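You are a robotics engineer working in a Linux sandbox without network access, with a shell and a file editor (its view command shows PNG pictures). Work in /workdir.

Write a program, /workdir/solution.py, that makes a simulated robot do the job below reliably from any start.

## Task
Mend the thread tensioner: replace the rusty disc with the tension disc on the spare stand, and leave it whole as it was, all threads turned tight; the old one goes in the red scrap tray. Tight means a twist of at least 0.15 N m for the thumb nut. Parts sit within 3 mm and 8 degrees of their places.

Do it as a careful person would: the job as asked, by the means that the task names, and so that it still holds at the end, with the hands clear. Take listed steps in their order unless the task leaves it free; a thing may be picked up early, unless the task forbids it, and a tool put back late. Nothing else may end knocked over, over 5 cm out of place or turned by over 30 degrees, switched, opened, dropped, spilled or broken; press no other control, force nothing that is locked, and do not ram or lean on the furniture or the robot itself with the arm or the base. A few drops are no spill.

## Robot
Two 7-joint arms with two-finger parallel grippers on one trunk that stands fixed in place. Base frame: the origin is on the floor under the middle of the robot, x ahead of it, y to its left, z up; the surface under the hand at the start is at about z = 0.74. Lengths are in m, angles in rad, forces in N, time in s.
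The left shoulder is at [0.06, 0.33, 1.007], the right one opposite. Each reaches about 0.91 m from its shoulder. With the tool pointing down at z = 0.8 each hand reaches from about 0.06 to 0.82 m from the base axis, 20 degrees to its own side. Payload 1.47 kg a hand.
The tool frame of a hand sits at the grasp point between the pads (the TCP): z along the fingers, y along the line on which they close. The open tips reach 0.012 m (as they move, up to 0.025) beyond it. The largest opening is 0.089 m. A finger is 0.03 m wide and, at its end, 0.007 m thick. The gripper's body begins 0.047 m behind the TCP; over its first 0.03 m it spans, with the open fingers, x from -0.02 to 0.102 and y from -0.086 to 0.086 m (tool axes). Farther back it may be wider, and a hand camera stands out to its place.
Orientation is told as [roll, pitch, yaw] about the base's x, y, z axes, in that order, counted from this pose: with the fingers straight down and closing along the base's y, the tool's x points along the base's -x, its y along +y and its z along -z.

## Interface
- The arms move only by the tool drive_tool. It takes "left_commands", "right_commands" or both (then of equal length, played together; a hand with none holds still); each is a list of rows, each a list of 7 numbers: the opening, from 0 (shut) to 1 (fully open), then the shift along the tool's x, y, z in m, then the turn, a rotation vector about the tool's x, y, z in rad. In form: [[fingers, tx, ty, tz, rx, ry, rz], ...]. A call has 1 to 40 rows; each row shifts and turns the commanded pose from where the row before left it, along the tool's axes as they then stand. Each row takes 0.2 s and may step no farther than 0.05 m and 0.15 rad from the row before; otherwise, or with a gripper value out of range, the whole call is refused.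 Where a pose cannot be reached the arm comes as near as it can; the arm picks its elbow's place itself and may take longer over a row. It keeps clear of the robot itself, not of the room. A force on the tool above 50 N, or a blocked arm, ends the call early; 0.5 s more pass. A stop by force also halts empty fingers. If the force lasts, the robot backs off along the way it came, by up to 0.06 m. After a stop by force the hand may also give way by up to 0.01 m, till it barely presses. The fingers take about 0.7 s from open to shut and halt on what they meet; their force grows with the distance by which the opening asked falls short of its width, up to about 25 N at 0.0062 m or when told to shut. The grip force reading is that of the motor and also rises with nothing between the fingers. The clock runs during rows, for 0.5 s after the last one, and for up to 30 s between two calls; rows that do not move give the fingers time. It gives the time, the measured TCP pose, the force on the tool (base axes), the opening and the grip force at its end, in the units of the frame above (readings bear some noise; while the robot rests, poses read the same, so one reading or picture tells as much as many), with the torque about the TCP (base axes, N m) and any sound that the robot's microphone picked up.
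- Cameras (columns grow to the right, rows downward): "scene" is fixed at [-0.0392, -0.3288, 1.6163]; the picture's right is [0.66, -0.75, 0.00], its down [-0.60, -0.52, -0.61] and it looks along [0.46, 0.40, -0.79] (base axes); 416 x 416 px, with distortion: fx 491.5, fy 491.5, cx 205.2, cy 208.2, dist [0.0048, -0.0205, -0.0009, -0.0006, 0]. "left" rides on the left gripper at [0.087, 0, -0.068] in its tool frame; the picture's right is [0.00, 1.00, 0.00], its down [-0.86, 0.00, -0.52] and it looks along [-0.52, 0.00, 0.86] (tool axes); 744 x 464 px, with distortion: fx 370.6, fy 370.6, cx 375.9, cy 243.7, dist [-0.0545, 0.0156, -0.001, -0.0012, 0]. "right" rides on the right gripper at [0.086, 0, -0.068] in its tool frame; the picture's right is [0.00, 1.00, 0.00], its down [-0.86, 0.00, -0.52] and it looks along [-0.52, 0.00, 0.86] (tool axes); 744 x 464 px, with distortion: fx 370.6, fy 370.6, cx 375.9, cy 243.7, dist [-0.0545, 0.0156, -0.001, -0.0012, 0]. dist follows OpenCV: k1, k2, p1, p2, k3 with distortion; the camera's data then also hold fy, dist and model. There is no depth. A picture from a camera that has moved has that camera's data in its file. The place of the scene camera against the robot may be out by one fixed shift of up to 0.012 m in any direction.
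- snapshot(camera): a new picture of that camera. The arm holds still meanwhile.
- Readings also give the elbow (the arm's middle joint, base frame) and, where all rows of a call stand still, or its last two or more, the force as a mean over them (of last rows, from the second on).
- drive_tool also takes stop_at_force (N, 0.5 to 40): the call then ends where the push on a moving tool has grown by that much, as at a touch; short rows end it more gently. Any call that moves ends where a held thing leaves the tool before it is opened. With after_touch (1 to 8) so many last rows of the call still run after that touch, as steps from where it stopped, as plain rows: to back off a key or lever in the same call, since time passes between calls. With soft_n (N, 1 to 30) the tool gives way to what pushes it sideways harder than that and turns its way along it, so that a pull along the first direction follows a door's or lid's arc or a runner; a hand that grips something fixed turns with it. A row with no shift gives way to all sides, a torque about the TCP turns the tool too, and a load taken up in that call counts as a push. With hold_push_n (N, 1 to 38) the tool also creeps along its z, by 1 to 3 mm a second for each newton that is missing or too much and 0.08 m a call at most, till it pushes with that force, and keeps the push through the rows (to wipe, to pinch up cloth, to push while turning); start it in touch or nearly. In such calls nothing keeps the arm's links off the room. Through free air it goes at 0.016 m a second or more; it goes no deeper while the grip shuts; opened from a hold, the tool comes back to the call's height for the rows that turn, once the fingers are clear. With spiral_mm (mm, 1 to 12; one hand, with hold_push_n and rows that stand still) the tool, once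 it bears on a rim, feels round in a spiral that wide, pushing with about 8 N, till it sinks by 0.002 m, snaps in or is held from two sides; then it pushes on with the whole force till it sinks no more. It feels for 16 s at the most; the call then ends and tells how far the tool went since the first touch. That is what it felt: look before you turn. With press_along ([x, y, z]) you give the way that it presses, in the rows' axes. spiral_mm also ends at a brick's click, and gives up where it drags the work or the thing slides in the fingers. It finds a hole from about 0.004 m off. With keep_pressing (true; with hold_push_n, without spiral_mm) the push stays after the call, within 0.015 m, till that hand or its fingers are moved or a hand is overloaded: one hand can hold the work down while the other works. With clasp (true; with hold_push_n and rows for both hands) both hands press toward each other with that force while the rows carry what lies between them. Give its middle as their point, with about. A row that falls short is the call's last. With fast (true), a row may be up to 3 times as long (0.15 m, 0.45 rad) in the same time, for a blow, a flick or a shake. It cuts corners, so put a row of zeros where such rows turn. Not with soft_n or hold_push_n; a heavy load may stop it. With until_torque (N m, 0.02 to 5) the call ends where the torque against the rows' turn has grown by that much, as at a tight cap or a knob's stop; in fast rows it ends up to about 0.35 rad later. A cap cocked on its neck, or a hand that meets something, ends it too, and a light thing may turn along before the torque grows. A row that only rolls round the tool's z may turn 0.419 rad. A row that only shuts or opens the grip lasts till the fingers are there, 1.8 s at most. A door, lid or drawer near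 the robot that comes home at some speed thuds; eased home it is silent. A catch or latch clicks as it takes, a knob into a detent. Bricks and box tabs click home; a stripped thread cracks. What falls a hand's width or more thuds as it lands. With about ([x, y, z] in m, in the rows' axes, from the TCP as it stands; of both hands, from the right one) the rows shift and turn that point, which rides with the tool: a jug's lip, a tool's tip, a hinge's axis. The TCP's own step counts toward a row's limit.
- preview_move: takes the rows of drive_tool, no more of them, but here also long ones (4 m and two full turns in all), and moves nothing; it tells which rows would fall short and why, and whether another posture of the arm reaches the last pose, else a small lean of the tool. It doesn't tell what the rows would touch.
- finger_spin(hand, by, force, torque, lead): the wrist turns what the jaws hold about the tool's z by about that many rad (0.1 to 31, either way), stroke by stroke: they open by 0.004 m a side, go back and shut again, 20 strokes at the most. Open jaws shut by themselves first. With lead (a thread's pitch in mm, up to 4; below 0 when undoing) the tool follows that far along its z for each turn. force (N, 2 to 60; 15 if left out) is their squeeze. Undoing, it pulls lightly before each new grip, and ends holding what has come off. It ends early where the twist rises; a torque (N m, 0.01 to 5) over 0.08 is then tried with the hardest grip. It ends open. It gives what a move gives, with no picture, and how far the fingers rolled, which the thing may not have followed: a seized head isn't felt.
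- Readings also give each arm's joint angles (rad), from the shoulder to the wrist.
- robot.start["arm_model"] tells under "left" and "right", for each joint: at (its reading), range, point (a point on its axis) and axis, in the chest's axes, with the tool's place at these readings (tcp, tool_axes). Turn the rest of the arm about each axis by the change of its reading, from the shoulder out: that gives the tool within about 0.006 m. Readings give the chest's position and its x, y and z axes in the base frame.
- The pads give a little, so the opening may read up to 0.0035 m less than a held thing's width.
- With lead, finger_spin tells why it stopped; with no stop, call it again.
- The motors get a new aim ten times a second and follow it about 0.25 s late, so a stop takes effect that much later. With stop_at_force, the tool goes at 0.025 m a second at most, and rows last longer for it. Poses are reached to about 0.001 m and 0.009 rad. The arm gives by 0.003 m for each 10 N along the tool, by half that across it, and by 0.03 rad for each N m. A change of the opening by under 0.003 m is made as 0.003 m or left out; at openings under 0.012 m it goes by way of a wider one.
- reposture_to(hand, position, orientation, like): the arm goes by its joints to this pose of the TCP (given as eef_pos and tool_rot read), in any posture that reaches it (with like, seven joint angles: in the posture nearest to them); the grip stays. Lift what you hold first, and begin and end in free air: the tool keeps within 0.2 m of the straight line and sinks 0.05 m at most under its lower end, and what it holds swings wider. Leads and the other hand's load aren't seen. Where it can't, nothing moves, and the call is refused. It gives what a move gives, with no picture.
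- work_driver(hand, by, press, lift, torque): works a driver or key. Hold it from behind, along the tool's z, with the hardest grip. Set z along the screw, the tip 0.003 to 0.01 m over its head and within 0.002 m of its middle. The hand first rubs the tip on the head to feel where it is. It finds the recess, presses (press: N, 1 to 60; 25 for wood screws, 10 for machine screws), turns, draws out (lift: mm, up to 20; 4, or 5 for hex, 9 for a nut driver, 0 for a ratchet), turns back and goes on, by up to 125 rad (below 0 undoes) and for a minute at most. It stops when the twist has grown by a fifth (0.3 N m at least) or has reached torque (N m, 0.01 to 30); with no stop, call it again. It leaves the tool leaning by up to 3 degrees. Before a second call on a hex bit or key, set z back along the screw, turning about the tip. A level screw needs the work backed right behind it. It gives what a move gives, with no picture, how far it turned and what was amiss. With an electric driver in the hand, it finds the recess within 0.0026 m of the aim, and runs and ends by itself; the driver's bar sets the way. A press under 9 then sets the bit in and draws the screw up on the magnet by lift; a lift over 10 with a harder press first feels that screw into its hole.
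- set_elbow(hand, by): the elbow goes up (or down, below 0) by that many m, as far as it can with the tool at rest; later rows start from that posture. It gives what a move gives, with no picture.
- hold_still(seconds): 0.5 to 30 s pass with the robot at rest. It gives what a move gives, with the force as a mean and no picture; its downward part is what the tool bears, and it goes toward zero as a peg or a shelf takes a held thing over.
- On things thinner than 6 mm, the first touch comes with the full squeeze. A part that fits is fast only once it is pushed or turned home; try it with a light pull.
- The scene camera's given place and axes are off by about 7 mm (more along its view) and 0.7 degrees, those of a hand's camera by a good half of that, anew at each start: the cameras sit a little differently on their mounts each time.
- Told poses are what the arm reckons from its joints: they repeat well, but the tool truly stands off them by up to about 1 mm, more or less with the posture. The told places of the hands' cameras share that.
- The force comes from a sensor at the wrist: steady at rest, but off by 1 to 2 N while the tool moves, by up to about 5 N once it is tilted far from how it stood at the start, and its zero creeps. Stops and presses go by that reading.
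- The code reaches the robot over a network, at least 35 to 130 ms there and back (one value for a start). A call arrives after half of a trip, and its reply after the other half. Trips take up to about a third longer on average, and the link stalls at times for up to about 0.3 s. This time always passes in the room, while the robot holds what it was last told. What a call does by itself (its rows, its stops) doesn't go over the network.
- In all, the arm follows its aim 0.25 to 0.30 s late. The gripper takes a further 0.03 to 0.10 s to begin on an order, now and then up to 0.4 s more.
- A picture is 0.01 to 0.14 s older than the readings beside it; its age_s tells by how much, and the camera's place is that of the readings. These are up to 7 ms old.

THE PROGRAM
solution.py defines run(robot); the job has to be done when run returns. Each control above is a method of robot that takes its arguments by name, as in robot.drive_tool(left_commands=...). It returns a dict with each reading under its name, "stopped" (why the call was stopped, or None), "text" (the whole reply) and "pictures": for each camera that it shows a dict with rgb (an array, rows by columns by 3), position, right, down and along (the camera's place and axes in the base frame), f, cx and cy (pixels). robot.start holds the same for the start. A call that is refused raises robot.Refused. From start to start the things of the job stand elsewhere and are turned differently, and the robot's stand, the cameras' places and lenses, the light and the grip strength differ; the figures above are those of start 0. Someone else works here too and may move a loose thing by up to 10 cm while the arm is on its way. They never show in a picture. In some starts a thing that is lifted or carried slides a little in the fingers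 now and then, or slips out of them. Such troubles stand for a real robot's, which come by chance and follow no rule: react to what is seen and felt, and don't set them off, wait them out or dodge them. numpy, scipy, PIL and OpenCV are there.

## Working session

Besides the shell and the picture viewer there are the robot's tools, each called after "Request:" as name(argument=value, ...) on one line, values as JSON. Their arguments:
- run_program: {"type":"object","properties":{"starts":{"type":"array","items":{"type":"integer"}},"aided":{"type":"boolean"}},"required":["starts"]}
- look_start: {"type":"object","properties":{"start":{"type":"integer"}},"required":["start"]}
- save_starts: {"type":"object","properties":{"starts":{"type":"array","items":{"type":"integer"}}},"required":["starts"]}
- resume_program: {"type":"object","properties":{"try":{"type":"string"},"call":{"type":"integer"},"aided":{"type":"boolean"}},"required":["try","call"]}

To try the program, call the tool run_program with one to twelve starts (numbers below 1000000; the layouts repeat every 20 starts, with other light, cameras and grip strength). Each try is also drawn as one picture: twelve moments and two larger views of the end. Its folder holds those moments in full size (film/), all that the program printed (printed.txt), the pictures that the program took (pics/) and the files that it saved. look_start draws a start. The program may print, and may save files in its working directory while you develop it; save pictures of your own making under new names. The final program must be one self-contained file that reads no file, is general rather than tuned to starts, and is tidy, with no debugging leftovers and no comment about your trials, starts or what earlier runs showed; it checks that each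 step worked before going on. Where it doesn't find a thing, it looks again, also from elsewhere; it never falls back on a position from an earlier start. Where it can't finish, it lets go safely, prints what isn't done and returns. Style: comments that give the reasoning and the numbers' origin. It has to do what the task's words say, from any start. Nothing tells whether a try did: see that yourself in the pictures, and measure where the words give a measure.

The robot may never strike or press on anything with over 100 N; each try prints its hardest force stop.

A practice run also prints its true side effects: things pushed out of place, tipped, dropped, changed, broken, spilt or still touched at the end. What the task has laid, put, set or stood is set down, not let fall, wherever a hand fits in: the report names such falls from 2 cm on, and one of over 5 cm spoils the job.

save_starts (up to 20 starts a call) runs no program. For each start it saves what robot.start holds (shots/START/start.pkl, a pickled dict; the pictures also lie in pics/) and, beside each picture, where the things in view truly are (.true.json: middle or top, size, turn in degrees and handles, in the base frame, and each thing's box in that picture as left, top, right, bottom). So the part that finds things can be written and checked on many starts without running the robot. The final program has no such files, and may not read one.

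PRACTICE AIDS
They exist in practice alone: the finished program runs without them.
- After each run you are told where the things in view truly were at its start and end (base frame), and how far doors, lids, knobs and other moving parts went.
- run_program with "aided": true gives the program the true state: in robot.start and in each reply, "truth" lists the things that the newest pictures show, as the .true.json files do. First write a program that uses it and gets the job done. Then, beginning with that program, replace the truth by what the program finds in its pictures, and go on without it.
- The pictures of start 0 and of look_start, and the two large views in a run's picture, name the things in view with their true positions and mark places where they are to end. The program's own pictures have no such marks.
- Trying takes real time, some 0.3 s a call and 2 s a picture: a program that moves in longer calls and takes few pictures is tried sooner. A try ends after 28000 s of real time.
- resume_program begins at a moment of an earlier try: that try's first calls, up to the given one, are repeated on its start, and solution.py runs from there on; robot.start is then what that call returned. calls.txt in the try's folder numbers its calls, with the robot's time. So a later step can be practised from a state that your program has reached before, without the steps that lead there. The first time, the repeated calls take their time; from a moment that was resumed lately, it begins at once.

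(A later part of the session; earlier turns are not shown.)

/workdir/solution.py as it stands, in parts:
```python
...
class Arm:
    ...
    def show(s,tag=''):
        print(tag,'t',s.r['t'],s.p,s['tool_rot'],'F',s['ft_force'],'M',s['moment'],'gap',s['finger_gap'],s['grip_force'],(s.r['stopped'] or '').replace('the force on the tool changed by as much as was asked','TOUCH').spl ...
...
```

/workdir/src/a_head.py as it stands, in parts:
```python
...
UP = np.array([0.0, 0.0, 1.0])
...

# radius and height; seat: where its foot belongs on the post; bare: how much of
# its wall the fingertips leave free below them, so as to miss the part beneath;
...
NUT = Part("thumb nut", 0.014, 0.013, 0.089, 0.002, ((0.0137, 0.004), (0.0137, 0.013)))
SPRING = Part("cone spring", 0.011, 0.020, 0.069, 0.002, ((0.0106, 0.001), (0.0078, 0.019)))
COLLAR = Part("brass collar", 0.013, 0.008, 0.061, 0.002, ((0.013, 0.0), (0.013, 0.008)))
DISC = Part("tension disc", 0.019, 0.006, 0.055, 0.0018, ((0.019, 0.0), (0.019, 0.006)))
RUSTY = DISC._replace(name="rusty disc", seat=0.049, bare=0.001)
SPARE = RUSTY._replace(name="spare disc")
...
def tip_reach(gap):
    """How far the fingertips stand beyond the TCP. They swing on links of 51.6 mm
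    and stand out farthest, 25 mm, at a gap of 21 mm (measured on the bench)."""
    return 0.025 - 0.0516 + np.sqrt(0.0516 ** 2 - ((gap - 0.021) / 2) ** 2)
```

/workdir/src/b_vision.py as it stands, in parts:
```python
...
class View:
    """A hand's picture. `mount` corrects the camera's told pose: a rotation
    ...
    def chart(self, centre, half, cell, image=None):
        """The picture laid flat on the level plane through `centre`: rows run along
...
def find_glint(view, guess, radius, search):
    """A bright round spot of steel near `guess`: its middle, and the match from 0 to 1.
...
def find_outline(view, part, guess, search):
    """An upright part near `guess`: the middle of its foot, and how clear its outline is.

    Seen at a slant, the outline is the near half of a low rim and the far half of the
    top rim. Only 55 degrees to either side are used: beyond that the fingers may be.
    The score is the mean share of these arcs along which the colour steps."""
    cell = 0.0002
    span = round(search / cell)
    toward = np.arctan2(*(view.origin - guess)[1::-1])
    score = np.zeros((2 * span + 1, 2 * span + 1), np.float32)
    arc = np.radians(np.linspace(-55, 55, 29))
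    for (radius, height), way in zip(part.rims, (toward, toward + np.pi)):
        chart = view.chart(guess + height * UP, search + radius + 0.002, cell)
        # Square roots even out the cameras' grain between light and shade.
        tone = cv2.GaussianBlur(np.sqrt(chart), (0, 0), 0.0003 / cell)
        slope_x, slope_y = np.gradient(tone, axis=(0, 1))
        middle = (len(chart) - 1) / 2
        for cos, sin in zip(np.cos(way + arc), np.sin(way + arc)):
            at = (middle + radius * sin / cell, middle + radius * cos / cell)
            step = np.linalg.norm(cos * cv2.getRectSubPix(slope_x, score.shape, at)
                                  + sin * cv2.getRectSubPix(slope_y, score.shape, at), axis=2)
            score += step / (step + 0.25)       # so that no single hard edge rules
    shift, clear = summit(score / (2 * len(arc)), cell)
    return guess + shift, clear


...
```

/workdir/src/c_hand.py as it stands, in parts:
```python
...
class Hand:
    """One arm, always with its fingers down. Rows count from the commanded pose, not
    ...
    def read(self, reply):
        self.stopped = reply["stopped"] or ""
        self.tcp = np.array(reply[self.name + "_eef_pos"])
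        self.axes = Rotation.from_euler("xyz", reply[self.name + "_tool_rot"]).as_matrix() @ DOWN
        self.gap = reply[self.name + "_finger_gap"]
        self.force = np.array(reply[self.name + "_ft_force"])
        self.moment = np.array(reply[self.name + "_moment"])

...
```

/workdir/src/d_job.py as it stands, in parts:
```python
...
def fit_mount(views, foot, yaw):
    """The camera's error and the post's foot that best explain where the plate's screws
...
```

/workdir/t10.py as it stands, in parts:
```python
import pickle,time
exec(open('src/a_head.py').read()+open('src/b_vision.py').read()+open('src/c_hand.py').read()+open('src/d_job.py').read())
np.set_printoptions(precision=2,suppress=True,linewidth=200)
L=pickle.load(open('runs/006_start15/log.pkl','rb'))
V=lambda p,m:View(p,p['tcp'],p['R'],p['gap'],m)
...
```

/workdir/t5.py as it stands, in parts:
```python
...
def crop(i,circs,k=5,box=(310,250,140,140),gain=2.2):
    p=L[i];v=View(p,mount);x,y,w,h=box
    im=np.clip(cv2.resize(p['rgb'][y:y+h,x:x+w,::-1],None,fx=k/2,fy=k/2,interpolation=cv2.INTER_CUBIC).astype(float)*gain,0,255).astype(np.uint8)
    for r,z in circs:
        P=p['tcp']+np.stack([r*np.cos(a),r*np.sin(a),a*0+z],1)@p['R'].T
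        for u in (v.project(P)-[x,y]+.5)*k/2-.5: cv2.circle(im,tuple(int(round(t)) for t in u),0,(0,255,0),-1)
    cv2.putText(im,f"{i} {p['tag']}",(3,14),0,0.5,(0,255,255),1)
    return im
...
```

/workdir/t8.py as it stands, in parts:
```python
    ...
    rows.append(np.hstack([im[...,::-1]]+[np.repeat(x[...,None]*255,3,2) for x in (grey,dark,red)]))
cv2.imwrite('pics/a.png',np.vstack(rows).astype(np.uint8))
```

```bash
cd /workdir && ls -la src && cat > t11.py <<'E'
import pickle,time
exec(open('src/a_head.py').read()+open('src/b_vision.py').read()+open('src/c_hand.py').read()+open('src/d_job.py').read())
np.set_printoptions(precision=2,suppress=True,linewidth=200)
L=pickle.load(open('runs/006_start15/log.pkl','rb'))
V=lambda p,m:View(p,p['tcp'],p['R'],p['gap'],m)
m=np.array([-5.13,-6.04,-0.19,-2.95,0.55,-4.05])/1000
P=dict(nut=NUT,spring=SPRING,collar=COLLAR,disc=DISC,rusty=RUSTY,new=SPARE)
ims=[]
for i in (14,21,28,35,36,42,43,50,51,59,57,78):
    p=L[i];a=p['tag'].split('_');part=P[a[1]];v=V(p,m)
    bare=-0.001 if a[1] in('rusty','new') else part.bare
    g=p['tcp']+p['R'][:,2]*(bare+tip_reach(2*part.radius))
    f,c=find_outline(v,part,g,0.002)
    ch=v.chart(f+part.height*UP,0.03,0.00015)
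    im=np.clip(np.sqrt(ch/255)*300,0,255).astype(np.uint8)[...,::-1].copy()
    for r in (0.004,0.005,part.radius):
        for t in np.arange(0,6.28,0.2): cv2.circle(im,(int(round(200+r/0.00015*np.cos(t))),int(round(200+r/0.00015*np.sin(t)))),0,(0,255,0))
    cv2.putText(im,f"{i} {p['tag']}",(3,14),0,0.5,(0,255,255),1); ims.append(im)
cv2.imwrite('pics/a.png',np.vstack([np.hstack(ims[i:i+4]) for i in range(0,12,4)]))
E
python3 t11.py
```

```text
total 48
drwxr-xr-x 2 agent agent  4096 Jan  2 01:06 .
drwxr-xr-x 7 agent agent  4096 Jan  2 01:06 ..
-rw-r--r-- 1 agent agent  2770 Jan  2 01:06 a_head.py
-rw-r--r-- 1 agent agent 10712 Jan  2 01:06 b_vision.py
-rw-r--r-- 1 agent agent  6697 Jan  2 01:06 c_hand.py
-rw-r--r-- 1 agent agent 14858 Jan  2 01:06 d_job.py
```

View /workdir/pics/a.png

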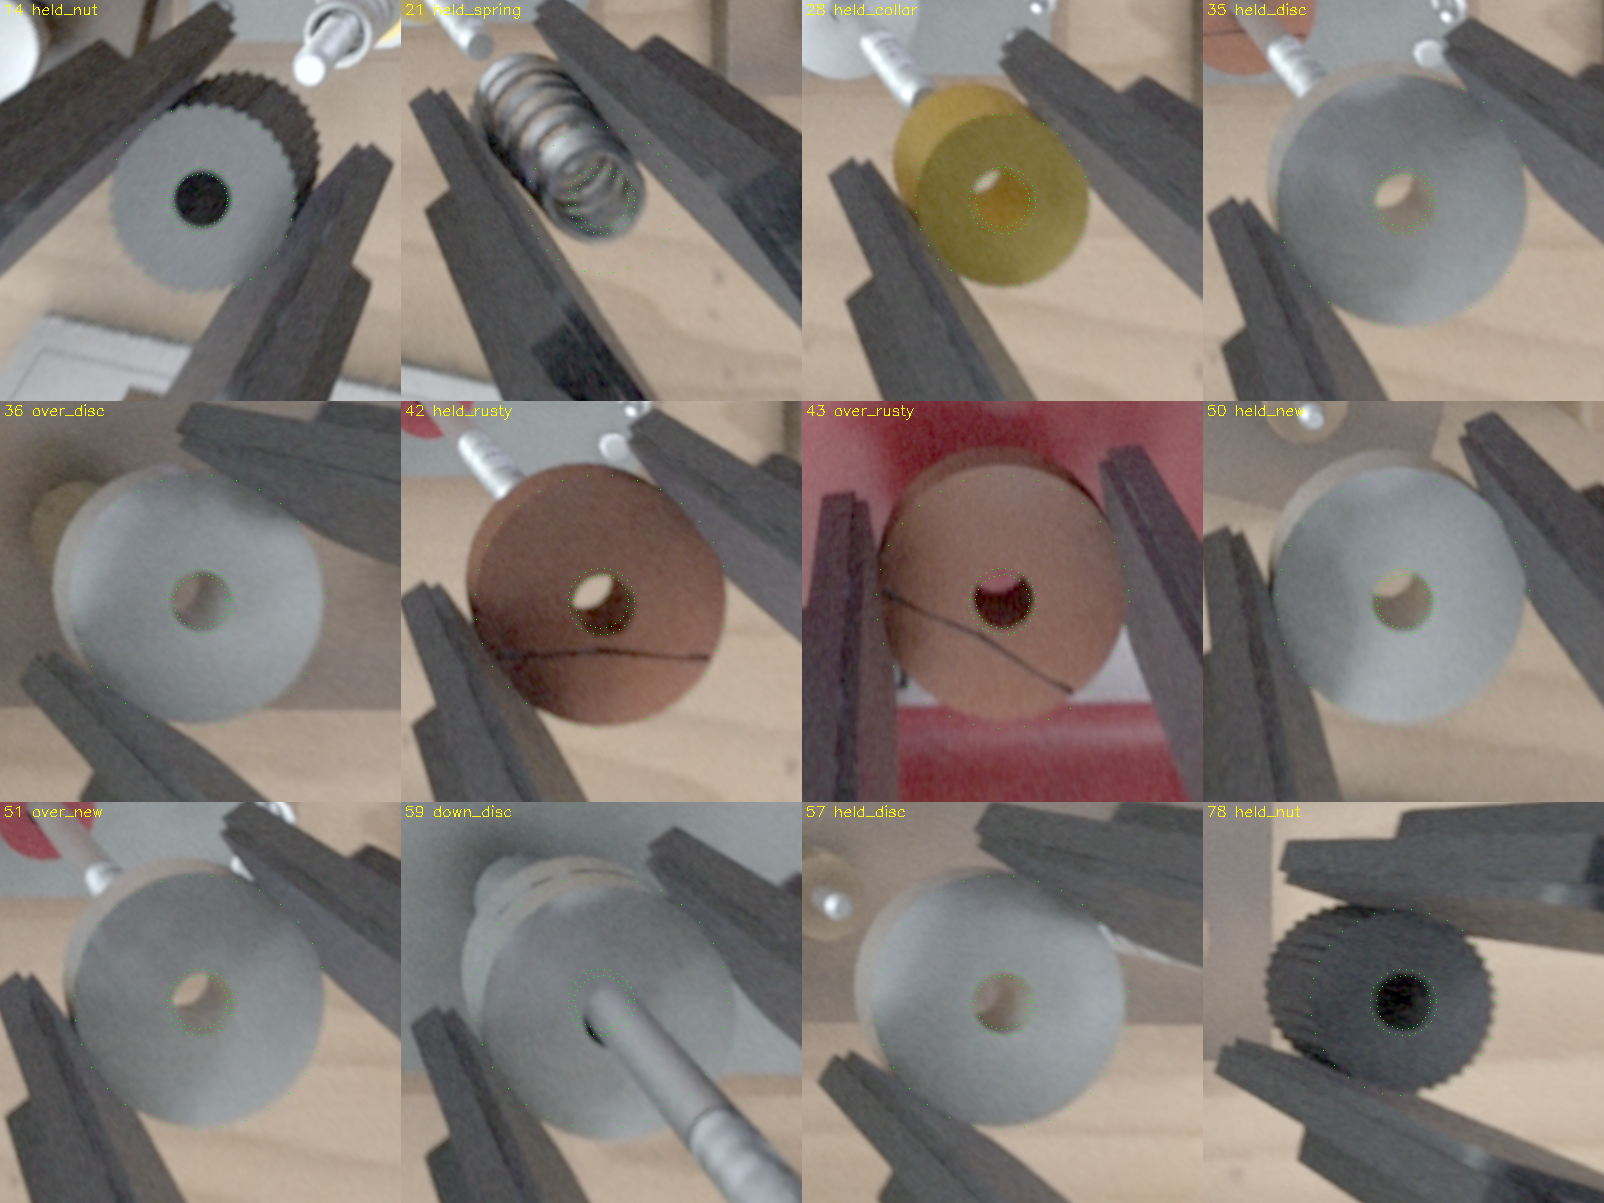

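```bash
cd /workdir && python3 - <<'E'
p='src/a_head.py'; s=open(p).read()
a=s.index("# radius and height; seat"); b=s.index("RUSTY = ")
s=s[:a]+'''# seat: where the part's foot belongs on the post; bare: how much of its wall the
# fingertips leave free below them, so as to miss the part beneath; arcs: the edges
# that show best from a slant, as (radius, height, side toward or away from the camera).
Part = namedtuple("Part", "name radius height seat bare arcs")
NEAR, FAR = 0.0, np.pi


def rim(radius, height):
    return (radius, height, NEAR), (radius, height, FAR)


NUT = Part("thumb nut", 0.014, 0.013, 0.089, 0.002,
           ((0.0137, 0.004, NEAR), (0.0137, 0.013, FAR), *rim(0.004, 0.013)))
SPRING = Part("cone spring", 0.011, 0.020, 0.069, 0.002,
              ((0.0106, 0.001, NEAR), (0.0078, 0.019, FAR)))
COLLAR = Part("brass collar", 0.013, 0.008, 0.061, 0.002,
              ((0.013, 0.0, NEAR), *rim(0.013, 0.008), *rim(0.0045, 0.008)))
DISC = Part("tension disc", 0.019, 0.006, 0.055, 0.0018, (*rim(0.019, 0.006), *rim(0.0045, 0.006)))
'''+s[b:]
open(p,'w').write(s)
p='src/b_vision.py'; s=open(p).read()
s=s.replace('''    Seen at a slant, the outline is the near half of a low rim and the far half of the
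    top rim. Only 55 degrees to either side are used: beyond that the fingers may be.
    The score is the mean share of these arcs along which the colour steps."""''','''    Each arc spans 55 degrees to either side: beyond that the fingers may be. The
    score is the mean share of the arcs along which the colour steps."""''')
s=s.replace('''    for (radius, height), way in zip(part.rims, (toward, toward + np.pi)):
''','''    for radius, height, side in part.arcs:
''').replace("np.cos(way + arc), np.sin(way + arc)","np.cos(toward + side + arc), np.sin(toward + side + arc)").replace("score / (2 * len(arc))","score / (len(part.arcs) * len(arc))")
open(p,'w').write(s)
E
python3 t10.py | awk '{printf "%-50s%s", $0, (NR%3?"":"\n")}'
```

```text
[-5.13 -6.04 -0.19 -2.95  0.55 -4.05] [530.36 208.77 740.  ] 0.46921324729919434[-5.13 -6.04 -0.19 -2.95  0.55 -4.05] [530.36 208.77 740.  ] 0.9391064643859863[-5.13 -6.04 -0.19 -2.95  0.55 -4.05] [530.36 208.77 740.  ] 1.3695995807647705
14 held_nut [-0.93 -0.17] 0.77 0.17               15 over_nut [-0.77  0.15] 0.72 0.13               16 down_nut [-1.02 -0.06] 0.72 0.13               
17 put_nut [-1.51 -0.6 ] 0.69 0.11                18 pre_spring [-0.71 -0.08] 0.64 0.2              19 at_spring [-0.95  0.56] 0.65 0.31              
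20 grip_spring [-1.35  0.4 ] 0.65 0.32            21 held_spring [-1.28  0.27] 0.68 0.4             22 over_spring [-1.04  0.21] 0.71 0.13            
23 down_spring [-1.36  0.52] 0.7 0.13             24 put_spring [-0.9  -0.15] 0.76 0.13             25 pre_collar [-0.75  0.14] 0.57 0.2              
26 at_collar [-0.35  0.16] 0.51 0.2               27 grip_collar [-0.01  0.12] 0.55 0.2             28 held_collar [-0.34 -0.03] 0.61 0.29            
29 over_collar [-0.44  0.01] 0.59 0.14            30 down_collar [-0.65  0.05] 0.62 0.15            31 put_collar [-0.51 -0.15] 0.62 0.14             
32 pre_disc [0.24 0.05] 0.54 0.19                 33 at_disc [3.86 0.3 ] 0.32 0.21                  34 grip_disc [ 0.77 -0.02] 0.36 0.2               
35 held_disc [ 0.5  -0.15] 0.52 0.3               36 over_disc [ 0.09 -0.02] 0.48 0.13              37 down_disc [0.37 0.21] 0.6 0.14                 
38 put_disc [ 0.68 -0.01] 0.75 0.12               39 pre_rusty [ 0.69 -0.15] 0.39 0.19              40 at_rusty [ 0.77 -0.08] 0.46 0.21               
41 grip_rusty [ 0.12 -0.22] 0.48 0.19             42 held_rusty [ 0.34 -0.32] 0.65 0.31             43 over_rusty [-0.39 -0.11] 0.56 0.25             
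44 down_rusty [-0.08  0.04] 0.66 0.3              45 put_rusty [0.34 6.14] 0.61 0.19                47 pre_new [-1.33  0.68] 0.78 0.42                
48 at_new [-1.76  0.84] 0.66 0.45                 49 grip_new [-1.44  0.21] 0.65 0.44               50 held_new [-1.34 -0.05] 0.51 0.28               
51 over_new [-1.05  0.03] 0.51 0.3                52 down_new [-0.82 -0.08] 0.38 0.2                53 put_new [-1.26 -0.65] 0.52 0.19                
54 pre_disc [-0.2   0.46] 0.74 0.12               55 at_disc [-0.63  0.58] 0.62 0.15                56 grip_disc [-0.55  0.19] 0.59 0.14              
57 held_disc [-0.01  0.26] 0.44 0.14              58 over_disc [-0.36  0.32] 0.49 0.28              59 down_disc [-0.01  0.31] 0.36 0.2               
60 put_disc [-0.19 -0.02] 0.52 0.19               61 pre_collar [-0.39 -0.63] 0.62 0.14             62 at_collar [-0.75 -0.56] 0.64 0.16              
63 grip_collar [-0.56  0.16] 0.62 0.16            64 held_collar [-0.35  0.09] 0.6 0.14             65 over_collar [-0.45  0.08] 0.64 0.26            
66 down_collar [-0.16  0.55] 0.65 0.24            67 put_collar [4.6  0.18] 0.35 0.2                68 pre_spring [-0.64 -1.26] 0.77 0.12             
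69 at_spring [-1.22 -0.95] 0.76 0.15              70 grip_spring [-1.17  0.07] 0.7 0.13             71 held_spring [-0.94  0.35] 0.64 0.13            
72 over_spring [-0.39  0.15] 0.64 0.27            73 down_spring [-0.97  0.34] 0.68 0.3             74 put_spring [-1.01 -0.07] 0.64 0.19             
75 pre_nut [-2.26 -0.54] 0.67 0.12                76 at_nut [-1.94 -0.31] 0.73 0.17                 77 grip_nut [-1.78 -0.08] 0.72 0.13               
78 held_nut [-1.52 -0.1 ] 0.77 0.22               79 over_nut [-1.12 -0.07] 0.69 0.31               80 down_nut [-1.48 -0.2 ] 0.7 0.33                
```

```bash
cd /workdir && ls runs/007_start0/pics | head -8; df -h . | tail -1; cat > dbg.py <<'E'


# ======== debug wrapper (development only) ========
import pickle, traceback
np.set_printoptions(precision=1, suppress=True, linewidth=220)
LOG=[]; CTX=['']; TRUE={}; NOW=[0]
def _truth(reply):
    for t in reply.get('truth') or []:
        if 'centre' in t:
            n=t['name']
            if n=='tension disc':
                c=np.array(t['centre'])
                cand=[k for k in ('tension disc','spare disc') if k in TRUE]
                if len(cand)<2 and not any(np.linalg.norm(TRUE[k][0]-c)<0.02 for k in cand): n='spare disc' if c[2]<0.78 else 'tension disc'
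                else: n=min(cand,key=lambda k:np.linalg.norm(TRUE[k][0]-c))
            TRUE[n]=(np.array(t['centre']),t['tilt'],t['yaw'])
_read=Hand.read
def read(self,reply):
    _read(self,reply); NOW[0]=reply['t']
    if reply.get('heard') or 'heard:' in reply['text']: print('      HEARD',[l for l in reply['text'].split('\n') if 'heard' in l],reply['t'])
    self.reply=reply
Hand.read=read
def look(self):
    r=self.robot.snapshot(camera=self.name); pic=r['pictures'][self.name]
    self.truth=[t for t in r.get('truth') or [] if 'centre' in t]
    LOG.append(dict({k:v for k,v in pic.items() if k!='rgb'},png=cv2.imencode('.jpg',pic['rgb'],[cv2.IMWRITE_JPEG_QUALITY,97,cv2.IMWRITE_JPEG_SAMPLING_FACTOR,cv2.IMWRITE_JPEG_SAMPLING_FACTOR_444])[1],tag=CTX[-1],tcp=self.tcp,R=self.axes,gap=self.gap,hand=self.name,mount=self.mount,truth=self.truth))
    LAST[0]=self
    return View(pic,self.tcp,self.axes,self.gap,self.mount)
Hand.look=look; LAST=[None]
def near_truth(p,name=None):
    ts=[t for t in LAST[0].truth if (name is None or t['name']==name.replace('spare','tension'))]
    if not ts: return None
    return min(ts,key=lambda t:np.linalg.norm(np.array(t['centre'])-p))
def wrap(cls,name,show=None):
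    f=getattr(cls,name)
    def g(self,*a,**k):
        label=name+' '+' '.join(x.name if isinstance(x,(Part,Hand)) else x for x in a if isinstance(x,(Part,Hand,str)))
        if show is None: print('  '*(len(CTX)-1)+label,'t=%.0f'%NOW[0])
        CTX.append(label)
        try: r=f(self,*a,**k)
        except Exception as e:
            print('  '*(len(CTX)-1)+'!!',label,type(e).__name__,e); raise
        finally: CTX.pop()
        if show: print('  '*(len(CTX)-1)+label,show(self,a,r))
        return r
    setattr(cls,name,g)
for n in ('take_from_post','put_on_post','take_from_board','put_on_board','take_from_stand','put_in_tray','recover','stand_up'):
    if hasattr(Job,n): wrap(Job,n)
wrap(Job,'calibrate',lambda s,a,r:(s.hand.name,s.hand.mount*1000,s.hand.post*1000))
wrap(Job,'feel_post',lambda s,a,r:(r-a[0])*1000)
wrap(Job,'survey',lambda s,a,r:np.reshape(s.places[a[0]],(-1,3))[0]*1000)
wrap(Job,'check_grasp',lambda s,a,r:(s.grasp*1000,s.hand.gap))
wrap(Hand,'feel_for_hole',lambda s,a,r:(s.tcp*1000,[l[:70] for l in s.reply['text'].split('\n') if 'went' in l or 'stopped' in l]))
wrap(Hand,'spin',lambda s,a,r:(s.tcp*1000,s.gap,s.reply.get('fingers rolled'),s.stopped))
_lower=Hand.lower
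def lower(self,to,**k):
    r=_lower(self,to,**k)
    if r or CTX[-1].startswith(('slip','put_in')) and not k: print('  '*len(CTX)+'lower',r,(self.tcp-to)*1000,self.force)
    return r
Hand.lower=lower
for n in ('slip_over','let_go','take','visit'): wrap(Job,n,False)
_fo=find_outline
def find_outline(view,part,guess,search):
    f,c=_fo(view,part,guess,search)
    if not CTX[-1].startswith('survey'):
        t=near_truth(f,part.name)
        print('  '*len(CTX)+'#%d'%(len(LOG)-1),CTX[-1].split()[0],'outline',((f-guess)@view.axes)[:2]*1000,'%.2f'%c,'' if t is None else ('true-seen',(t['centre']-f-part.height/2*UP)@view.axes*1000,'tilt',t['tilt']))
    return f,c
_fs=find_seat
def find_seat(view,guess,part,search):
    r=_fs(view,guess,part,search)
    if part is None: print('  '*len(CTX)+'#%d'%(len(LOG)-1),'pin',None if r is None else (r-guess)[:2]*1000,'%.2f'%find_glint(view,guess+(PIN_GLINT-PEG_SEAT)*UP,0.003,search)[1])
    return r
_run=run
def run(robot):
    try: _run(robot)
    except Exception: traceback.print_exc(); print(traceback.format_exc())
    finally: pickle.dump(LOG,open('log.pkl','wb')); print('END t=%.0f pics=%d'%(NOW[0],len(LOG)))
E
cat > build.sh <<'E'
#!/bin/bash
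cd /workdir; cat src/[a-z]_*.py "$@" > solution.py; python3 -c "import solution" && wc -l solution.py
E
chmod +x build.sh; ./build.sh dbg.py
```

```text
000_left.json
000_left.png
000_right.json
000_right.png
000_scene.json
000_scene.png
005_left.json
005_left.png
/dev/vda        252G  1.8G   80G   3% /
842 solution.py
```

Request:
run_program(starts=[0,13], aided=true)

```text
start 0: the program ran to its end; ended at 351 s after 138 calls; force stops 0; side effects: none; picture: runs/008_start0/film.png
truly, at the start (base frame, m): tension disc middle [0.584, -0.088, 0.764], turned -65.0 degrees; tension disc middle [0.48, 0.11, 0.798], turned -90.0 degrees; brass collar middle [0.48, 0.11, 0.805], turned -90.0 degrees; cone spring middle [0.48, 0.11, 0.819], turned -90.0 degrees; thumb nut middle [0.48, 0.11, 0.835], turned -90.0 degrees; rusty disc middle [0.48, 0.11, 0.792], turned -90.0 degrees; red scrap tray top [0.345, -0.193, 0.744], turned -85.0 degrees; scrap tray middle [0.345, -0.193, 0.755], turned -85.0 degrees; spare stand middle [0.575, -0.092, 0.754], turned -65.0 degrees; peg board middle [0.48, 0.36, 0.754], turned -90.0 degrees
truly, at the end (base frame, m): tension disc middle [0.584, -0.088, 0.764], turned -65.0 degrees; tension disc middle [0.48, 0.11, 0.798], turned -91.0 degrees; brass collar middle [0.519, 0.361, 0.765], turned -58.0 degrees; cone spring middle [0.438, 0.401, 0.771], turned -51.0 degrees; thumb nut middle [0.52, 0.292, 0.767], turned 115.0 degrees; rusty disc middle [0.48, 0.11, 0.792], turned -90.0 degrees; red scrap tray top [0.345, -0.193, 0.744], turned -85.0 degrees; leaflet middle [0.701, 0.223, 0.873], turned -99.0 degrees; spare stand middle [0.575, -0.092, 0.754], turned -65.0 degrees; peg board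 middle [0.48, 0.361, 0.754], turned -90.0 degrees; scrap tray middle [0.345, -0.193, 0.755], turned -85.0 degrees
 290.1 740. ]
survey scrap tray [ 344.7 -188.   740. ]
survey spare stand [582.5 -83.8 740. ]
take_from_post thumb nut t=58
  spin  (array([480. , 110. , 859.7]), 0.0418, -17.628, '')
  spin  (array([480. , 109.9, 862.9]), 0.0418, -15.533, '')
  spin  (array([480. , 109.8, 869.1]), 0.0277, -6.283, 'it has come off its thread and is still held')
      #12 check_grasp outline [-0.9  1.4] 0.83 ('true-seen', array([ 0.5, -1. ,  1.9]), 'tilt', 0)
  check_grasp thumb nut (array([-0.2,  0. , 26.9]), 0.0277)
put_on_board thumb nut t=249
      #13 pin [0.1 1.4] 0.86
      #14 pin [0.1 0. ] 0.82
        #15 check_grasp outline [-0.   1.4] 0.73 ('true-seen', array([-0.3, -1.4,  1.6]), 'tilt', 0)
    check_grasp thumb nut (array([-0.2,  0. , 26.9]), 0.0277)
      lower False [0.4 0.1 0.1] [-0.4 -0.2  0.1]
      lower True [0.4 0.7 5.6] [-0.6  0.3  0.3]
      #16 let_go outline [-1.4  1.8] 0.67 ('true-seen', array([ 1. , -1.6, -0.5]), 'tilt', 0)
take_from_post cone spring t=270
        #17 check_grasp outline [-2.   1.3] 0.68 ('true-seen', array([ 2.4, -0.9,  0.3]), 'tilt', 0)
    check_grasp cone spring (array([-1.8, -0. , 27.3]), 0.0191)
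put_on_board cone spring t=283
      #18 pin [-0.5  2.1] 0.88
      #19 pin [-0.   0.2] 0.82
        #20 check_grasp outline [0.2 1.6] 0.68 ('true-seen', array([ 2.4, -1.3,  0.4]), 'tilt', 0)
    check_grasp cone spring (array([-1.7, -0. , 27.3]), 0.0191)
      lower False [-0.  -0.4  0.7] [-0.7  0.2  0.2]
      lower True [ 0.4 -0.3  4.3] [-0.2  0.2  0.3]
      #21 let_go outline [0.9 1.6] 0.83 ('true-seen', array([ 0.9, -1.2, -0. ]), 'tilt', 0)
take_from_post brass collar t=304
        #22 check_grasp outline [-1.8  1.1] 0.64 ('true-seen', array([ 1.5, -1.6, -0.1]), 'tilt', 0)
    check_grasp brass collar (array([-1.5,  0. , 26.9]), 0.0256)
put_on_board brass collar t=320
      #23 pin [-1.4  1.9] 0.85
      #24 pin [1.1 0.3] 0.76
        #25 check_grasp outline [0.6 1.3] 0.59 ('true-seen', array([ 1.8, -1.6,  0.5]), 'tilt', 0)
    check_grasp brass collar (array([-0.9,  0. , 26.9]), 0.0256)
      lower False [0.1 1.  0.3] [-0.4 -0.1  0. ]
      lower True [0.5 0.7 4.2] [-0.6  0.   0.4]
      #26 let_go outline [0.2 0.6] 0.75 ('true-seen', array([ 1.1, -1. , -0. ]), 'tilt', 0)
take_from_post tension disc t=339
    !! take tension disc Lost the tension disc isn't between the fingers
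  !! take_from_post tension disc Lost the tension disc isn't between the fingers
Not done: the tension disc isn't between the fingers
END t=351 pics=27

start 13: the program ran to its end; ended at 513 s after 239 calls; force stops 0; side effects: none; picture: runs/008_start13/film.png
truly, at the start (base frame, m): tension disc middle [0.644, -0.139, 0.764], turned -92.0 degrees; tension disc middle [0.58, 0.06, 0.798], turned -90.0 degrees; brass collar middle [0.58, 0.06, 0.805], turned -90.0 degrees; cone spring middle [0.58, 0.06, 0.819], turned -90.0 degrees; thumb nut middle [0.58, 0.06, 0.835], turned -90.0 degrees; rusty disc middle [0.58, 0.06, 0.792], turned -90.0 degrees; red scrap tray top [0.452, -0.247, 0.744], turned -75.0 degrees; scrap tray middle [0.452, -0.247, 0.755], turned -75.0 degrees; spare stand middle [0.634, -0.139, 0.754], turned -92.0 degrees
truly, at the end (base frame, m): tension disc middle [0.62, 0.379, 0.764], turned -57.0 degrees; brass collar middle [0.62, 0.309, 0.765], turned -65.0 degrees; cone spring middle [0.54, 0.349, 0.771], turned -59.0 degrees; thumb nut middle [0.62, 0.239, 0.767], turned 112.0 degrees; peg board middle [0.58, 0.31, 0.754], turned -90.0 degrees; scrap tray middle [0.452, -0.247, 0.755], turned -75.0 degrees
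 [0.4 0.2] 0.83 ('true-seen', array([ 1.3, -0. ,  1. ]), 'tilt', 0)
      lower True [ 0.4  0.1 12.7] [-0.2 -0.3  0.5]
  feel_post  [0.9 0.4 0.7]
calibrate  ('right', array([-0.6,  6.4,  0.5, -2.9,  2.9,  6.2]), array([580.5,  59.3, 740.7]))
take_from_post rusty disc t=420
        #39 check_grasp outline [-0.4  0.3] 0.67 ('true-seen', array([0.9, 0.2, 0.3]), 'tilt', 0)
    check_grasp rusty disc (array([-0.6,  0. , 25.3]), 0.0367)
put_in_tray rusty disc t=435
      #41 check_grasp outline [0.3 0.3] 0.64 ('true-seen', array([0.7, 0.3, 0.9]), 'tilt', 0)
  check_grasp rusty disc (array([-0.3,  0. , 25.3]), 0.0367)
    lower True [1.  0.7 2.7] [-0.4 -0.4  0.1]
      #42 let_go outline [-0.5  1.4] 0.64 ('true-seen', array([-0. , -0.1,  0.7]), 'tilt', 0)
take_from_stand spare disc t=451
      #43 visit outline [-1.6  1.2] 0.89 ('true-seen', array([1.3, 0.3, 0.7]), 'tilt', 0)
      #44 visit outline [ 0.2 -0.1] 0.88 ('true-seen', array([1.1, 0.4, 0.7]), 'tilt', 0)
        #45 check_grasp outline [-0.5  0. ] 0.80 ('true-seen', array([0.9, 0.6, 0.6]), 'tilt', 0)
    check_grasp spare disc (array([-0.9,  0. , 25.7]), 0.0379)
put_on_post spare disc t=472
        #46 check_grasp outline [ 0.4 -0. ] 0.77 ('true-seen', array([1.1, 0.1, 0.9]), 'tilt', 0)
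    check_grasp spare disc (array([-0.5,  0. , 25.7]), 0.0379)
      lower False [ 0.5 -0.1 -0.2] [-0.2 -0.2 -0.5]
      lower True [ 0.7  0.2 35.1] [-0.4 -0.4  0.4]
    feel_for_hole  (array([581. ,  58.7, 815.4]), ['the right tool went since the first touch: [0.0008, -0.0013, -0.031]', 'stopped in row 3 (right hand): it sank and bears again, or is held fro'])
      lower True [0. 0. 4.] [-0.3 -0.2  0.6]
      #47 let_go outline [-0.8 -0.1] 0.63 ('true-seen', array([ 0.3, -0. ,  0.7]), 'tilt', 0)
take_from_board tension disc t=500
      #48 visit outline [0.5 0.1] 0.83 ('true-seen', array([1.3, 0. , 1. ]), 'tilt', 0)
      #49 visit outline [0.1 0.1] 0.77 ('true-seen', array([ 1.2, -0. ,  1. ]), 'tilt', 0)
    !! take tension disc Trouble the left arm fell short of its way (stopped in row 5 (left hand): the held thing left the tool; the commanded pose is now the measured one)
  !! take_from_board tension disc Trouble the left arm fell short of its way (stopped in row 5 (left hand): the held thing left the tool; the commanded pose is now the measured one)
Not done: the left arm fell short of its way (stopped in row 5 (left hand): the held thing left the tool; the commanded pose is now the measured one)
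END t=512 pics=50
```

```bash
cd /workdir && head -8 runs/008_start0/printed.txt; tail -8 runs/008_start0/calls.txt | cut -c1-250; echo; cat runs/008_start13/printed.txt | cut -c1-200 | head -75; tail -5 runs/008_start13/calls.txt | cut -c1-250
cat > show.py <<'E'
import cv2,numpy as np,pickle,sys
# show.py run i,j,k [full]
L=pickle.load(open('runs/'+sys.argv[1]+'/log.pkl','rb'))
idx=[]
for a in sys.argv[2].split(','):
    if ':' in a: b,c=a.split(':'); idx+=range(int(b),min(int(c)+1,len(L)))
    else: idx.append(int(a))
full=len(sys.argv)>3
ims=[]
for i in idx:
    p=L[i]; im=cv2.imdecode(p['png'],1)
    if not full: im=cv2.resize(im[150:420,255:505],None,fx=1.2,fy=1.2,interpolation=cv2.INTER_CUBIC)
    im=np.clip(im*1.4,0,255).astype(np.uint8)
    cv2.putText(im,f"{i} {p['tag']}",(3,14),0,0.45,(0,255,255),1); ims.append(im)
n=min(2 if full else 4,len(ims))
while len(ims)%n: ims.append(ims[0]*0)
cv2.imwrite('pics/a.png',np.vstack([np.hstack(ims[i:i+n]) for i in range(0,len(ims),n)]))
E
python3 show.py 008_start0 12,14,17,22
```

```text
      lower True [-0.1 -0.3 12. ] [-0.3  0.1  0.2]
  feel_post  [ 0.4  1.9 -0. ]
calibrate  ('left', array([ 1.5,  0.1, -2.7, -0.9,  2.3, -8.5]), array([479.9, 110.5, 740. ]))
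survey peg board [519.7 290.1 740. ]
survey scrap tray [ 344.7 -188.   740. ]
survey spare stand [582.5 -83.8 740. ]
take_from_post thumb nut t=58
  spin  (array([480. , 110. , 859.7]), 0.0418, -17.628, '')
131 339.1 s drive_tool
132 339.1 s snapshot
133 341.1 s reposture_to
134 343.0 s drive_tool
135 344.0 s drive_tool
136 347.6 s drive_tool
137 349.0 s drive_tool
138 351.0 s drive_tool

      lower True [-0.   0.1 13. ] [-0.2  0.3  0.3]
  feel_post  [0.7 0.7 1. ]
calibrate  ('left', array([-3. , -2.4,  8.2, -2.6, -1. ,  3. ]), array([580.9,  59.8, 741. ]))
survey peg board [618.9 234.2 741. ]
survey scrap tray [ 450.9 -242.4  741. ]
survey spare stand [ 642.8 -140.1  741. ]
take_from_post thumb nut t=59
  spin  (array([580.5,  59.9, 859.7]), 0.0415, -17.977, '')
  spin  (array([581. ,  59.5, 862.6]), 0.0413, -15.708, '')
  spin  (array([579.5,  60.5, 869. ]), 0.0276, -6.283, 'it has come off its thread and is still held')
      #12 check_grasp outline [-0.5  0.4] 0.84 ('true-seen', array([ 2.3, -0.3,  1. ]), 'tilt', 0)
  check_grasp thumb nut (array([-2. ,  0. , 26.9]), 0.0276)
put_on_board thumb nut t=245
      #13 pin [2.1 6.2] 0.86
      #14 pin [ 0.3 -0.1] 0.79
        #15 check_grasp outline [-0.6  0.3] 0.75 ('true-seen', array([ 3.3, -0. ,  0.5]), 'tilt', 1)
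    check_grasp thumb nut (array([-2.6,  0. , 26.9]), 0.0276)
      lower False [ 0.2 -1.  -0.6] [0.2 0.4 0.1]
      lower True [ 0.8 -0.8  3.3] [0.2 0.2 0.4]
      #16 let_go outline [ 0.7 -0.4] 0.70 ('true-seen', array([1.1, 0.3, 0.5]), 'tilt', 0)
take_from_post cone spring t=268
        #17 check_grasp outline [-1.6  0. ] 0.70 ('true-seen', array([2.6, 0.1, 0.8]), 'tilt', 0)
    check_grasp cone spring (array([-1.8,  0. , 27.4]), 0.0187)
put_on_board cone spring t=280
      #18 pin [1.7 6.3] 0.82
      #19 pin [0.4 0.3] 0.77
        #20 check_grasp outline [0.8 0.7] 0.66 ('true-seen', array([ 2.3, -0.5,  0.7]), 'tilt', 0)
    check_grasp cone spring (array([-1. ,  0. , 27.4]), 0.0187)
      lower False [-0.5 -0.  -0.8] [0.3 0.4 0.1]
      lower True [-0.2 -0.4  4.2] [0.2 0.4 0.4]
      #21 let_go outline [0.4 0.1] 0.80 ('true-seen', array([ 1.6, -0.4,  1. ]), 'tilt', 0)
take_from_post brass collar t=300
        #22 check_grasp outline [-0.6  0.5] 0.66 ('true-seen', array([ 1.4, -0.1,  1.1]), 'tilt', 0)
    check_grasp brass collar (array([ 0.2,  0. , 26.6]), 0.0257)
put_on_board brass collar t=317
      #23 pin [2.2 6.3] 0.82
      #24 pin [ 0.1 -0.1] 0.75
        #25 check_grasp outline [0. 0.] 0.63 ('true-seen', array([1.6, 0.1, 0.8]), 'tilt', 0)
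    check_grasp brass collar (array([ 0.2,  0. , 26.6]), 0.0257)
      lower False [-0.6 -0.6 -0.9] [ 0.3  0.6 -0.1]
      lower True [-0.2 -0.8  4.1] [0.5 0.4 0.5]
      #26 let_go outline [ 0.8 -0.2] 0.75 ('true-seen', array([1. , 0.2, 1. ]), 'tilt', 0)
take_from_post tension disc t=339
        #27 check_grasp outline [-0.6 -0.1] 0.53 ('true-seen', array([ 1.5, -0.3,  0.6]), 'tilt', 0)
    check_grasp tension disc (array([-0.5,  0. , 26.2]), 0.0377)
put_on_board tension disc t=349
      #28 pin [2.  6.8] 0.84
      #29 pin [ 0.3 -0.6] 0.73
        #30 check_grasp outline [-0.2  0.6] 0.50 ('true-seen', array([ 1.1, -0.2,  1.2]), 'tilt', 0)
    check_grasp tension disc (array([-0.7,  0. , 26.2]), 0.0377)
      lower False [-0.5  0.5 -0.6] [ 0.1  0.5 -0.3]
      lower True [0.4 0.3 4. ] [0.  0.7 0.5]
      #31 let_go outline [0.4 0.2] 0.83 ('true-seen', array([ 1.3, -0. ,  1. ]), 'tilt', 0)
      lower True [ 0.4  0.1 12.7] [-0.2 -0.3  0.5]
  feel_post  [0.9 0.4 0.7]
calibrate  ('right', array([-0.6,  6.4,  0.5, -2.9,  2.9,  6.2]), array([580.5,  59.3, 740.7]))
take_from_post rusty disc t=420
        #39 check_grasp outline [-0.4  0.3] 0.67 ('true-seen', array([0.9, 0.2, 0.3]), 'tilt', 0)
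    check_grasp rusty disc (array([-0.6,  0. , 25.3]), 0.0367)
put_in_tray rusty disc t=435
      #41 check_grasp outline [0.3 0.3] 0.64 ('true-seen', array([0.7, 0.3, 0.9]), 'tilt', 0)
  check_grasp rusty disc (array([-0.3,  0. , 25.3]), 0.0367)
    lower True [1.  0.7 2.7] [-0.4 -0.4  0.1]
      #42 let_go outline [-0.5  1.4] 0.64 ('true-seen', array([-0. , -0.1,  0.7]), 'tilt', 0)
take_from_stand spare disc t=451
      #43 visit outline [-1.6  1.2] 0.89 ('true-seen', array([1.3, 0.3, 0.7]), 'tilt', 0)
      #44 visit outline [ 0.2 -0.1] 0.88 ('true-seen', array([1.1, 0.4, 0.7]), 'tilt', 0)
        #45 check_grasp outline [-0.5  0. ] 0.80 ('true-seen', array([0.9, 0.6, 0.6]), 'tilt', 0)
    check_grasp spare disc (array([-0.9,  0. , 25.7]), 0.0379)
put_on_post spare disc t=472
        #46 check_grasp outline [ 0.4 -0. ] 0.77 ('true-seen', array([1.1, 0.1, 0.9]), 'tilt', 0)
    check_grasp spare disc (array([-0.5,  0. , 25.7]), 0.0379)
      lower False [ 0.5 -0.1 -0.2] [-0.2 -0.2 -0.5]
      lower True [ 0.7  0.2 35.1] [-0.4 -0.4  0.4]
    feel_for_hole  (array([581. ,  58.7, 815.4]), ['the right tool went since the first touch: [0.0008, -0.0013, -0.031]', 'stopped in row 3 (right hand): it sank and bears again, or is held fro'])
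235 506.7 s drive_tool
236 507.7 s drive_tool
237 509.9 s drive_tool
238 511.1 s drive_tool
239 512.5 s drive_tool
```

View /workdir/pics/a.png

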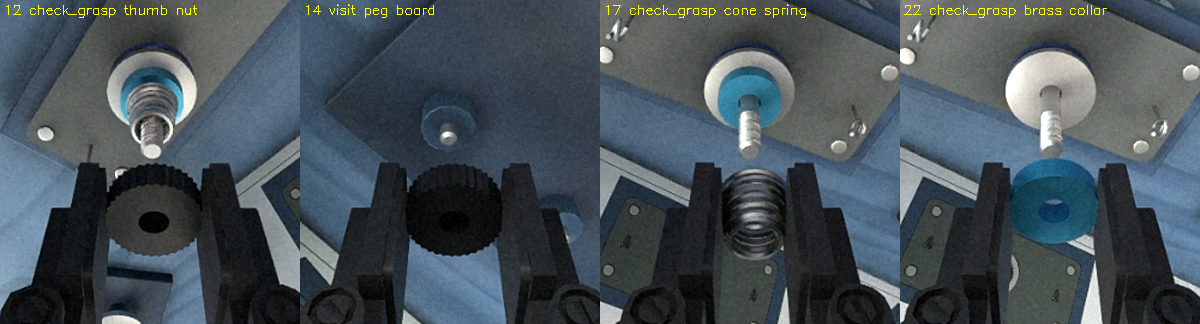

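```bash
cd /workdir && sed -i "s/im=cv2.imdecode(p\['png'\],1)/im=cv2.imdecode(p['png'],1)[...,::-1].copy()/" show.py && cat > ld.py <<'E'
import pickle,glob,sys
exec(''.join(open(f).read() for f in sorted(glob.glob('/workdir/src/[a-z]_*.py'))))
np.set_printoptions(precision=2,suppress=True,linewidth=220)
def load(run): return pickle.load(open(f'/workdir/runs/{run}/log.pkl','rb'))
def V(p,m=None):
    q=dict(p); q['rgb']=cv2.imdecode(p['png'],1)
    return View(q,p['tcp'],p['R'],p['gap'],p['mount'] if m is None else m)
E
cat > t12.py <<'E'
from ld import *
for run,P in (('008_start0',(0.48,0.11)),('008_start13',(0.58,0.06))):
    L=load(run); cal=[p for p in L if p['tag'].startswith('calibrate') and p['hand']=='left']
    m,foot=fit_mount([V(p) for p in cal],np.r_[P,0.74],0); print(m*1000,foot*1000)
    ims=[]
    for p in cal:
        v=V(p,m); g,s=find_glint(v,foot+POST_TOP*UP,0.003,0.003); o,c=find_outline(v,NUT,foot+NUT.seat*UP,0.003)
        print((g-foot)[:2]*1000,round(s,2),(o-foot)[:2]*1000,round(c,2),[tuple(((find_glint(v,foot+s,0.004,0.003)[0]-foot-s)[:2]*1000).round(1).tolist()) for s in SCREWS],p['age_s'])
        ims.append(np.clip(v.chart(foot+POST_TOP*UP,0.016,0.00015)[...,::-1]*1.3,0,255).astype(np.uint8))
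    cv2.imwrite(f'pics/{run}.png',np.hstack(ims))
cv2.imwrite('pics/a.png',np.vstack([cv2.imread(f'pics/{r}.png') for r in ('008_start0','008_start13')]))
E
python3 t12.py
cat > solution.py <<'E'
def run(robot):
    print(robot.start['text'])
    r=robot.hold_still(seconds=1); print(r['left_finger_gap'],r['left_grip_force'])
E
```

```text
[ 1.45  0.1  -2.7  -2.45  1.33 -9.08] [479.71 109.13 740.  ]
[ 0.4  -0.06] 0.96 [ 0.73 -0.26] 0.67 [(-0.3, 0.1), (0.1, 0.1), (-0.3, -0.0), (0.1, -0.1)] 0.076
[0.53 0.01] 0.91 [0.14 0.1 ] 0.74 [(-0.1, -0.0), (0.1, -0.1), (-0.1, -0.2), (0.2, -0.3)] 0.105
[-0.08 -0.12] 0.82 [0.13 0.67] 0.8 [(-0.2, 0.2), (-0.1, 0.2), (-0.4, 0.1), (1.7, 1.0)] 0.076
[ 0.39 -0.2 ] 0.83 [0.17 0.53] 0.79 [(-0.1, 0.0), (0.4, 0.2), (-0.2, -0.2), (0.2, 0.1)] 0.08
[-0.02  0.59] 0.92 [-0.45  0.43] 0.74 [(-0.2, 0.0), (0.2, 0.2), (-0.1, -0.0), (0.1, -0.0)] 0.075
[0.16 0.28] 0.86 [0.43 0.01] 0.78 [(-0.1, 0.3), (-0.0, 0.2), (-0.2, 0.1), (-0.1, -0.0)] 0.079
[-0.22 -0.57] 0.8 [0.27 0.32] 0.8 [(-0.2, -0.1), (-0.0, 0.0), (-0.1, -0.3), (0.0, -0.2)] 0.104
[-3.93 -1.94  8.44 -2.96 -2.49  3.33] [580.15  59.18 740.  ]
[0.28 0.16] 0.96 [ 0.62 -0.04] 0.73 [(-0.2, 0.2), (0.0, 0.1), (-0.2, -0.0), (-0.0, -0.1)] 0.023
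[0.19 0.14] 0.87 [-0.08  0.29] 0.81 [(-0.1, 0.1), (0.1, -0.1), (-0.1, -0.1), (0.1, -0.4)] 0.029
[ 0.27 -0.23] 0.8 [0.39 0.39] 0.84 [(-0.1, -0.0), (-1.3, 0.3), (-0.0, -0.3), (3.0, 0.6)] 0.032
[ 0.18 -0.18] 0.83 [-0.07  0.52] 0.8 [(-0.5, -0.2), (0.0, 0.4), (-0.4, -0.4), (0.0, 0.1)] 0.026
[-0.05  0.68] 0.94 [-0.47  0.31] 0.73 [(-0.4, 0.1), (0.1, 0.4), (-0.2, -0.1), (0.1, 0.1)] 0.042
[0.   0.03] 0.85 [-0.07  0.23] 0.79 [(-0.2, 0.2), (0.0, 0.0), (-0.3, -0.0), (-0.1, -0.2)] 0.031
[-0.54 -0.61] 0.8 [-0.    0.25] 0.83 [(-0.2, 0.1), (0.1, 0.0), (-0.2, -0.1), (0.0, -0.4)] 0.026
```

Request:
resume_program(try="008_start0", call=137, aided=true)

```text
start 0: the program ran to its end; ended at 351 s after 1 calls; force stops 0; side effects: tn disc2 is still touched; picture: runs/009_start0/film.png
truly, at the start (base frame, m): tension disc middle [0.584, -0.088, 0.764], turned -65.0 degrees; tension disc middle [0.48, 0.11, 0.798], turned -90.0 degrees; brass collar middle [0.48, 0.11, 0.805], turned -90.0 degrees; cone spring middle [0.48, 0.11, 0.819], turned -90.0 degrees; thumb nut middle [0.48, 0.11, 0.835], turned -90.0 degrees; rusty disc middle [0.48, 0.11, 0.792], turned -90.0 degrees; red scrap tray top [0.345, -0.193, 0.744], turned -85.0 degrees; scrap tray middle [0.345, -0.193, 0.755], turned -85.0 degrees; spare stand middle [0.575, -0.092, 0.754], turned -65.0 degrees; peg board middle [0.48, 0.36, 0.754], turned -90.0 degrees
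truly, at the end (base frame, m): tension disc middle [0.584, -0.088, 0.764], turned -65.0 degrees; tension disc middle [0.48, 0.109, 0.799], turned -91.0 degrees; brass collar middle [0.519, 0.361, 0.765], turned -58.0 degrees; cone spring middle [0.438, 0.401, 0.771], turned -51.0 degrees; thumb nut middle [0.52, 0.292, 0.767], turned 115.0 degrees; rusty disc middle [0.48, 0.109, 0.793], turned -91.0 degrees; red scrap tray top [0.345, -0.193, 0.744], turned -85.0 degrees; leaflet middle [0.701, 0.223, 0.873], turned -99.0 degrees; spare stand middle [0.575, -0.092, 0.754], turned -65.0 degrees; peg board middle [0.48, 0.361, 0.754], turned -90.0 degrees; scrap tray middle [0.345, -0.193, 0.755], turned -85.0 degrees
t: 349.0
left_eef_pos: [0.4785, 0.1164, 0.8261]
left_tool_rot: [0.007, 0.003, 0.423]
left_ft_force: [-10.4, 12.5, 14.6]
left_mean force: [-6.12, 6.74, 8.51]
left_moment: [0.1, 0.03, -0.03]
left_finger_gap: 0.0212
left_grip_force: 24.7
left_joint angles: [0.466, 0.215, 0.007, 2.215, -0.005, 0.719, -2.243]
left_elbow: [0.161, 0.279, 1.282]
right_eef_pos: [0.2998, -0.5198, 1.0203]
right_tool_rot: [0.003, -0.002, -1.572]
right_ft_force: [-0.4, 0.1, 0.0]
right_mean force: [-0.15, -0.02, 0.04]
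right_moment: [-0.01, -0.06, 0.01]
right_finger_gap: 0.0889
right_grip_force: 0.0
right_joint angles: [-0.616, -0.597, -0.042, 2.424, -0.024, 1.311, -2.215]
right_elbow: [-0.04, -0.2621, 1.2792]
left joints allow a turn about the tool's z of: [0.873, -5.934]
chest position: [-0.0004, 0.0003, 1.0072]
chest axes: [[1.0, 0.0, 0.0005], [0.0, 1.0, -0.0002], [-0.0005, 0.0002, 1.0]]
0.0212 25.0
```

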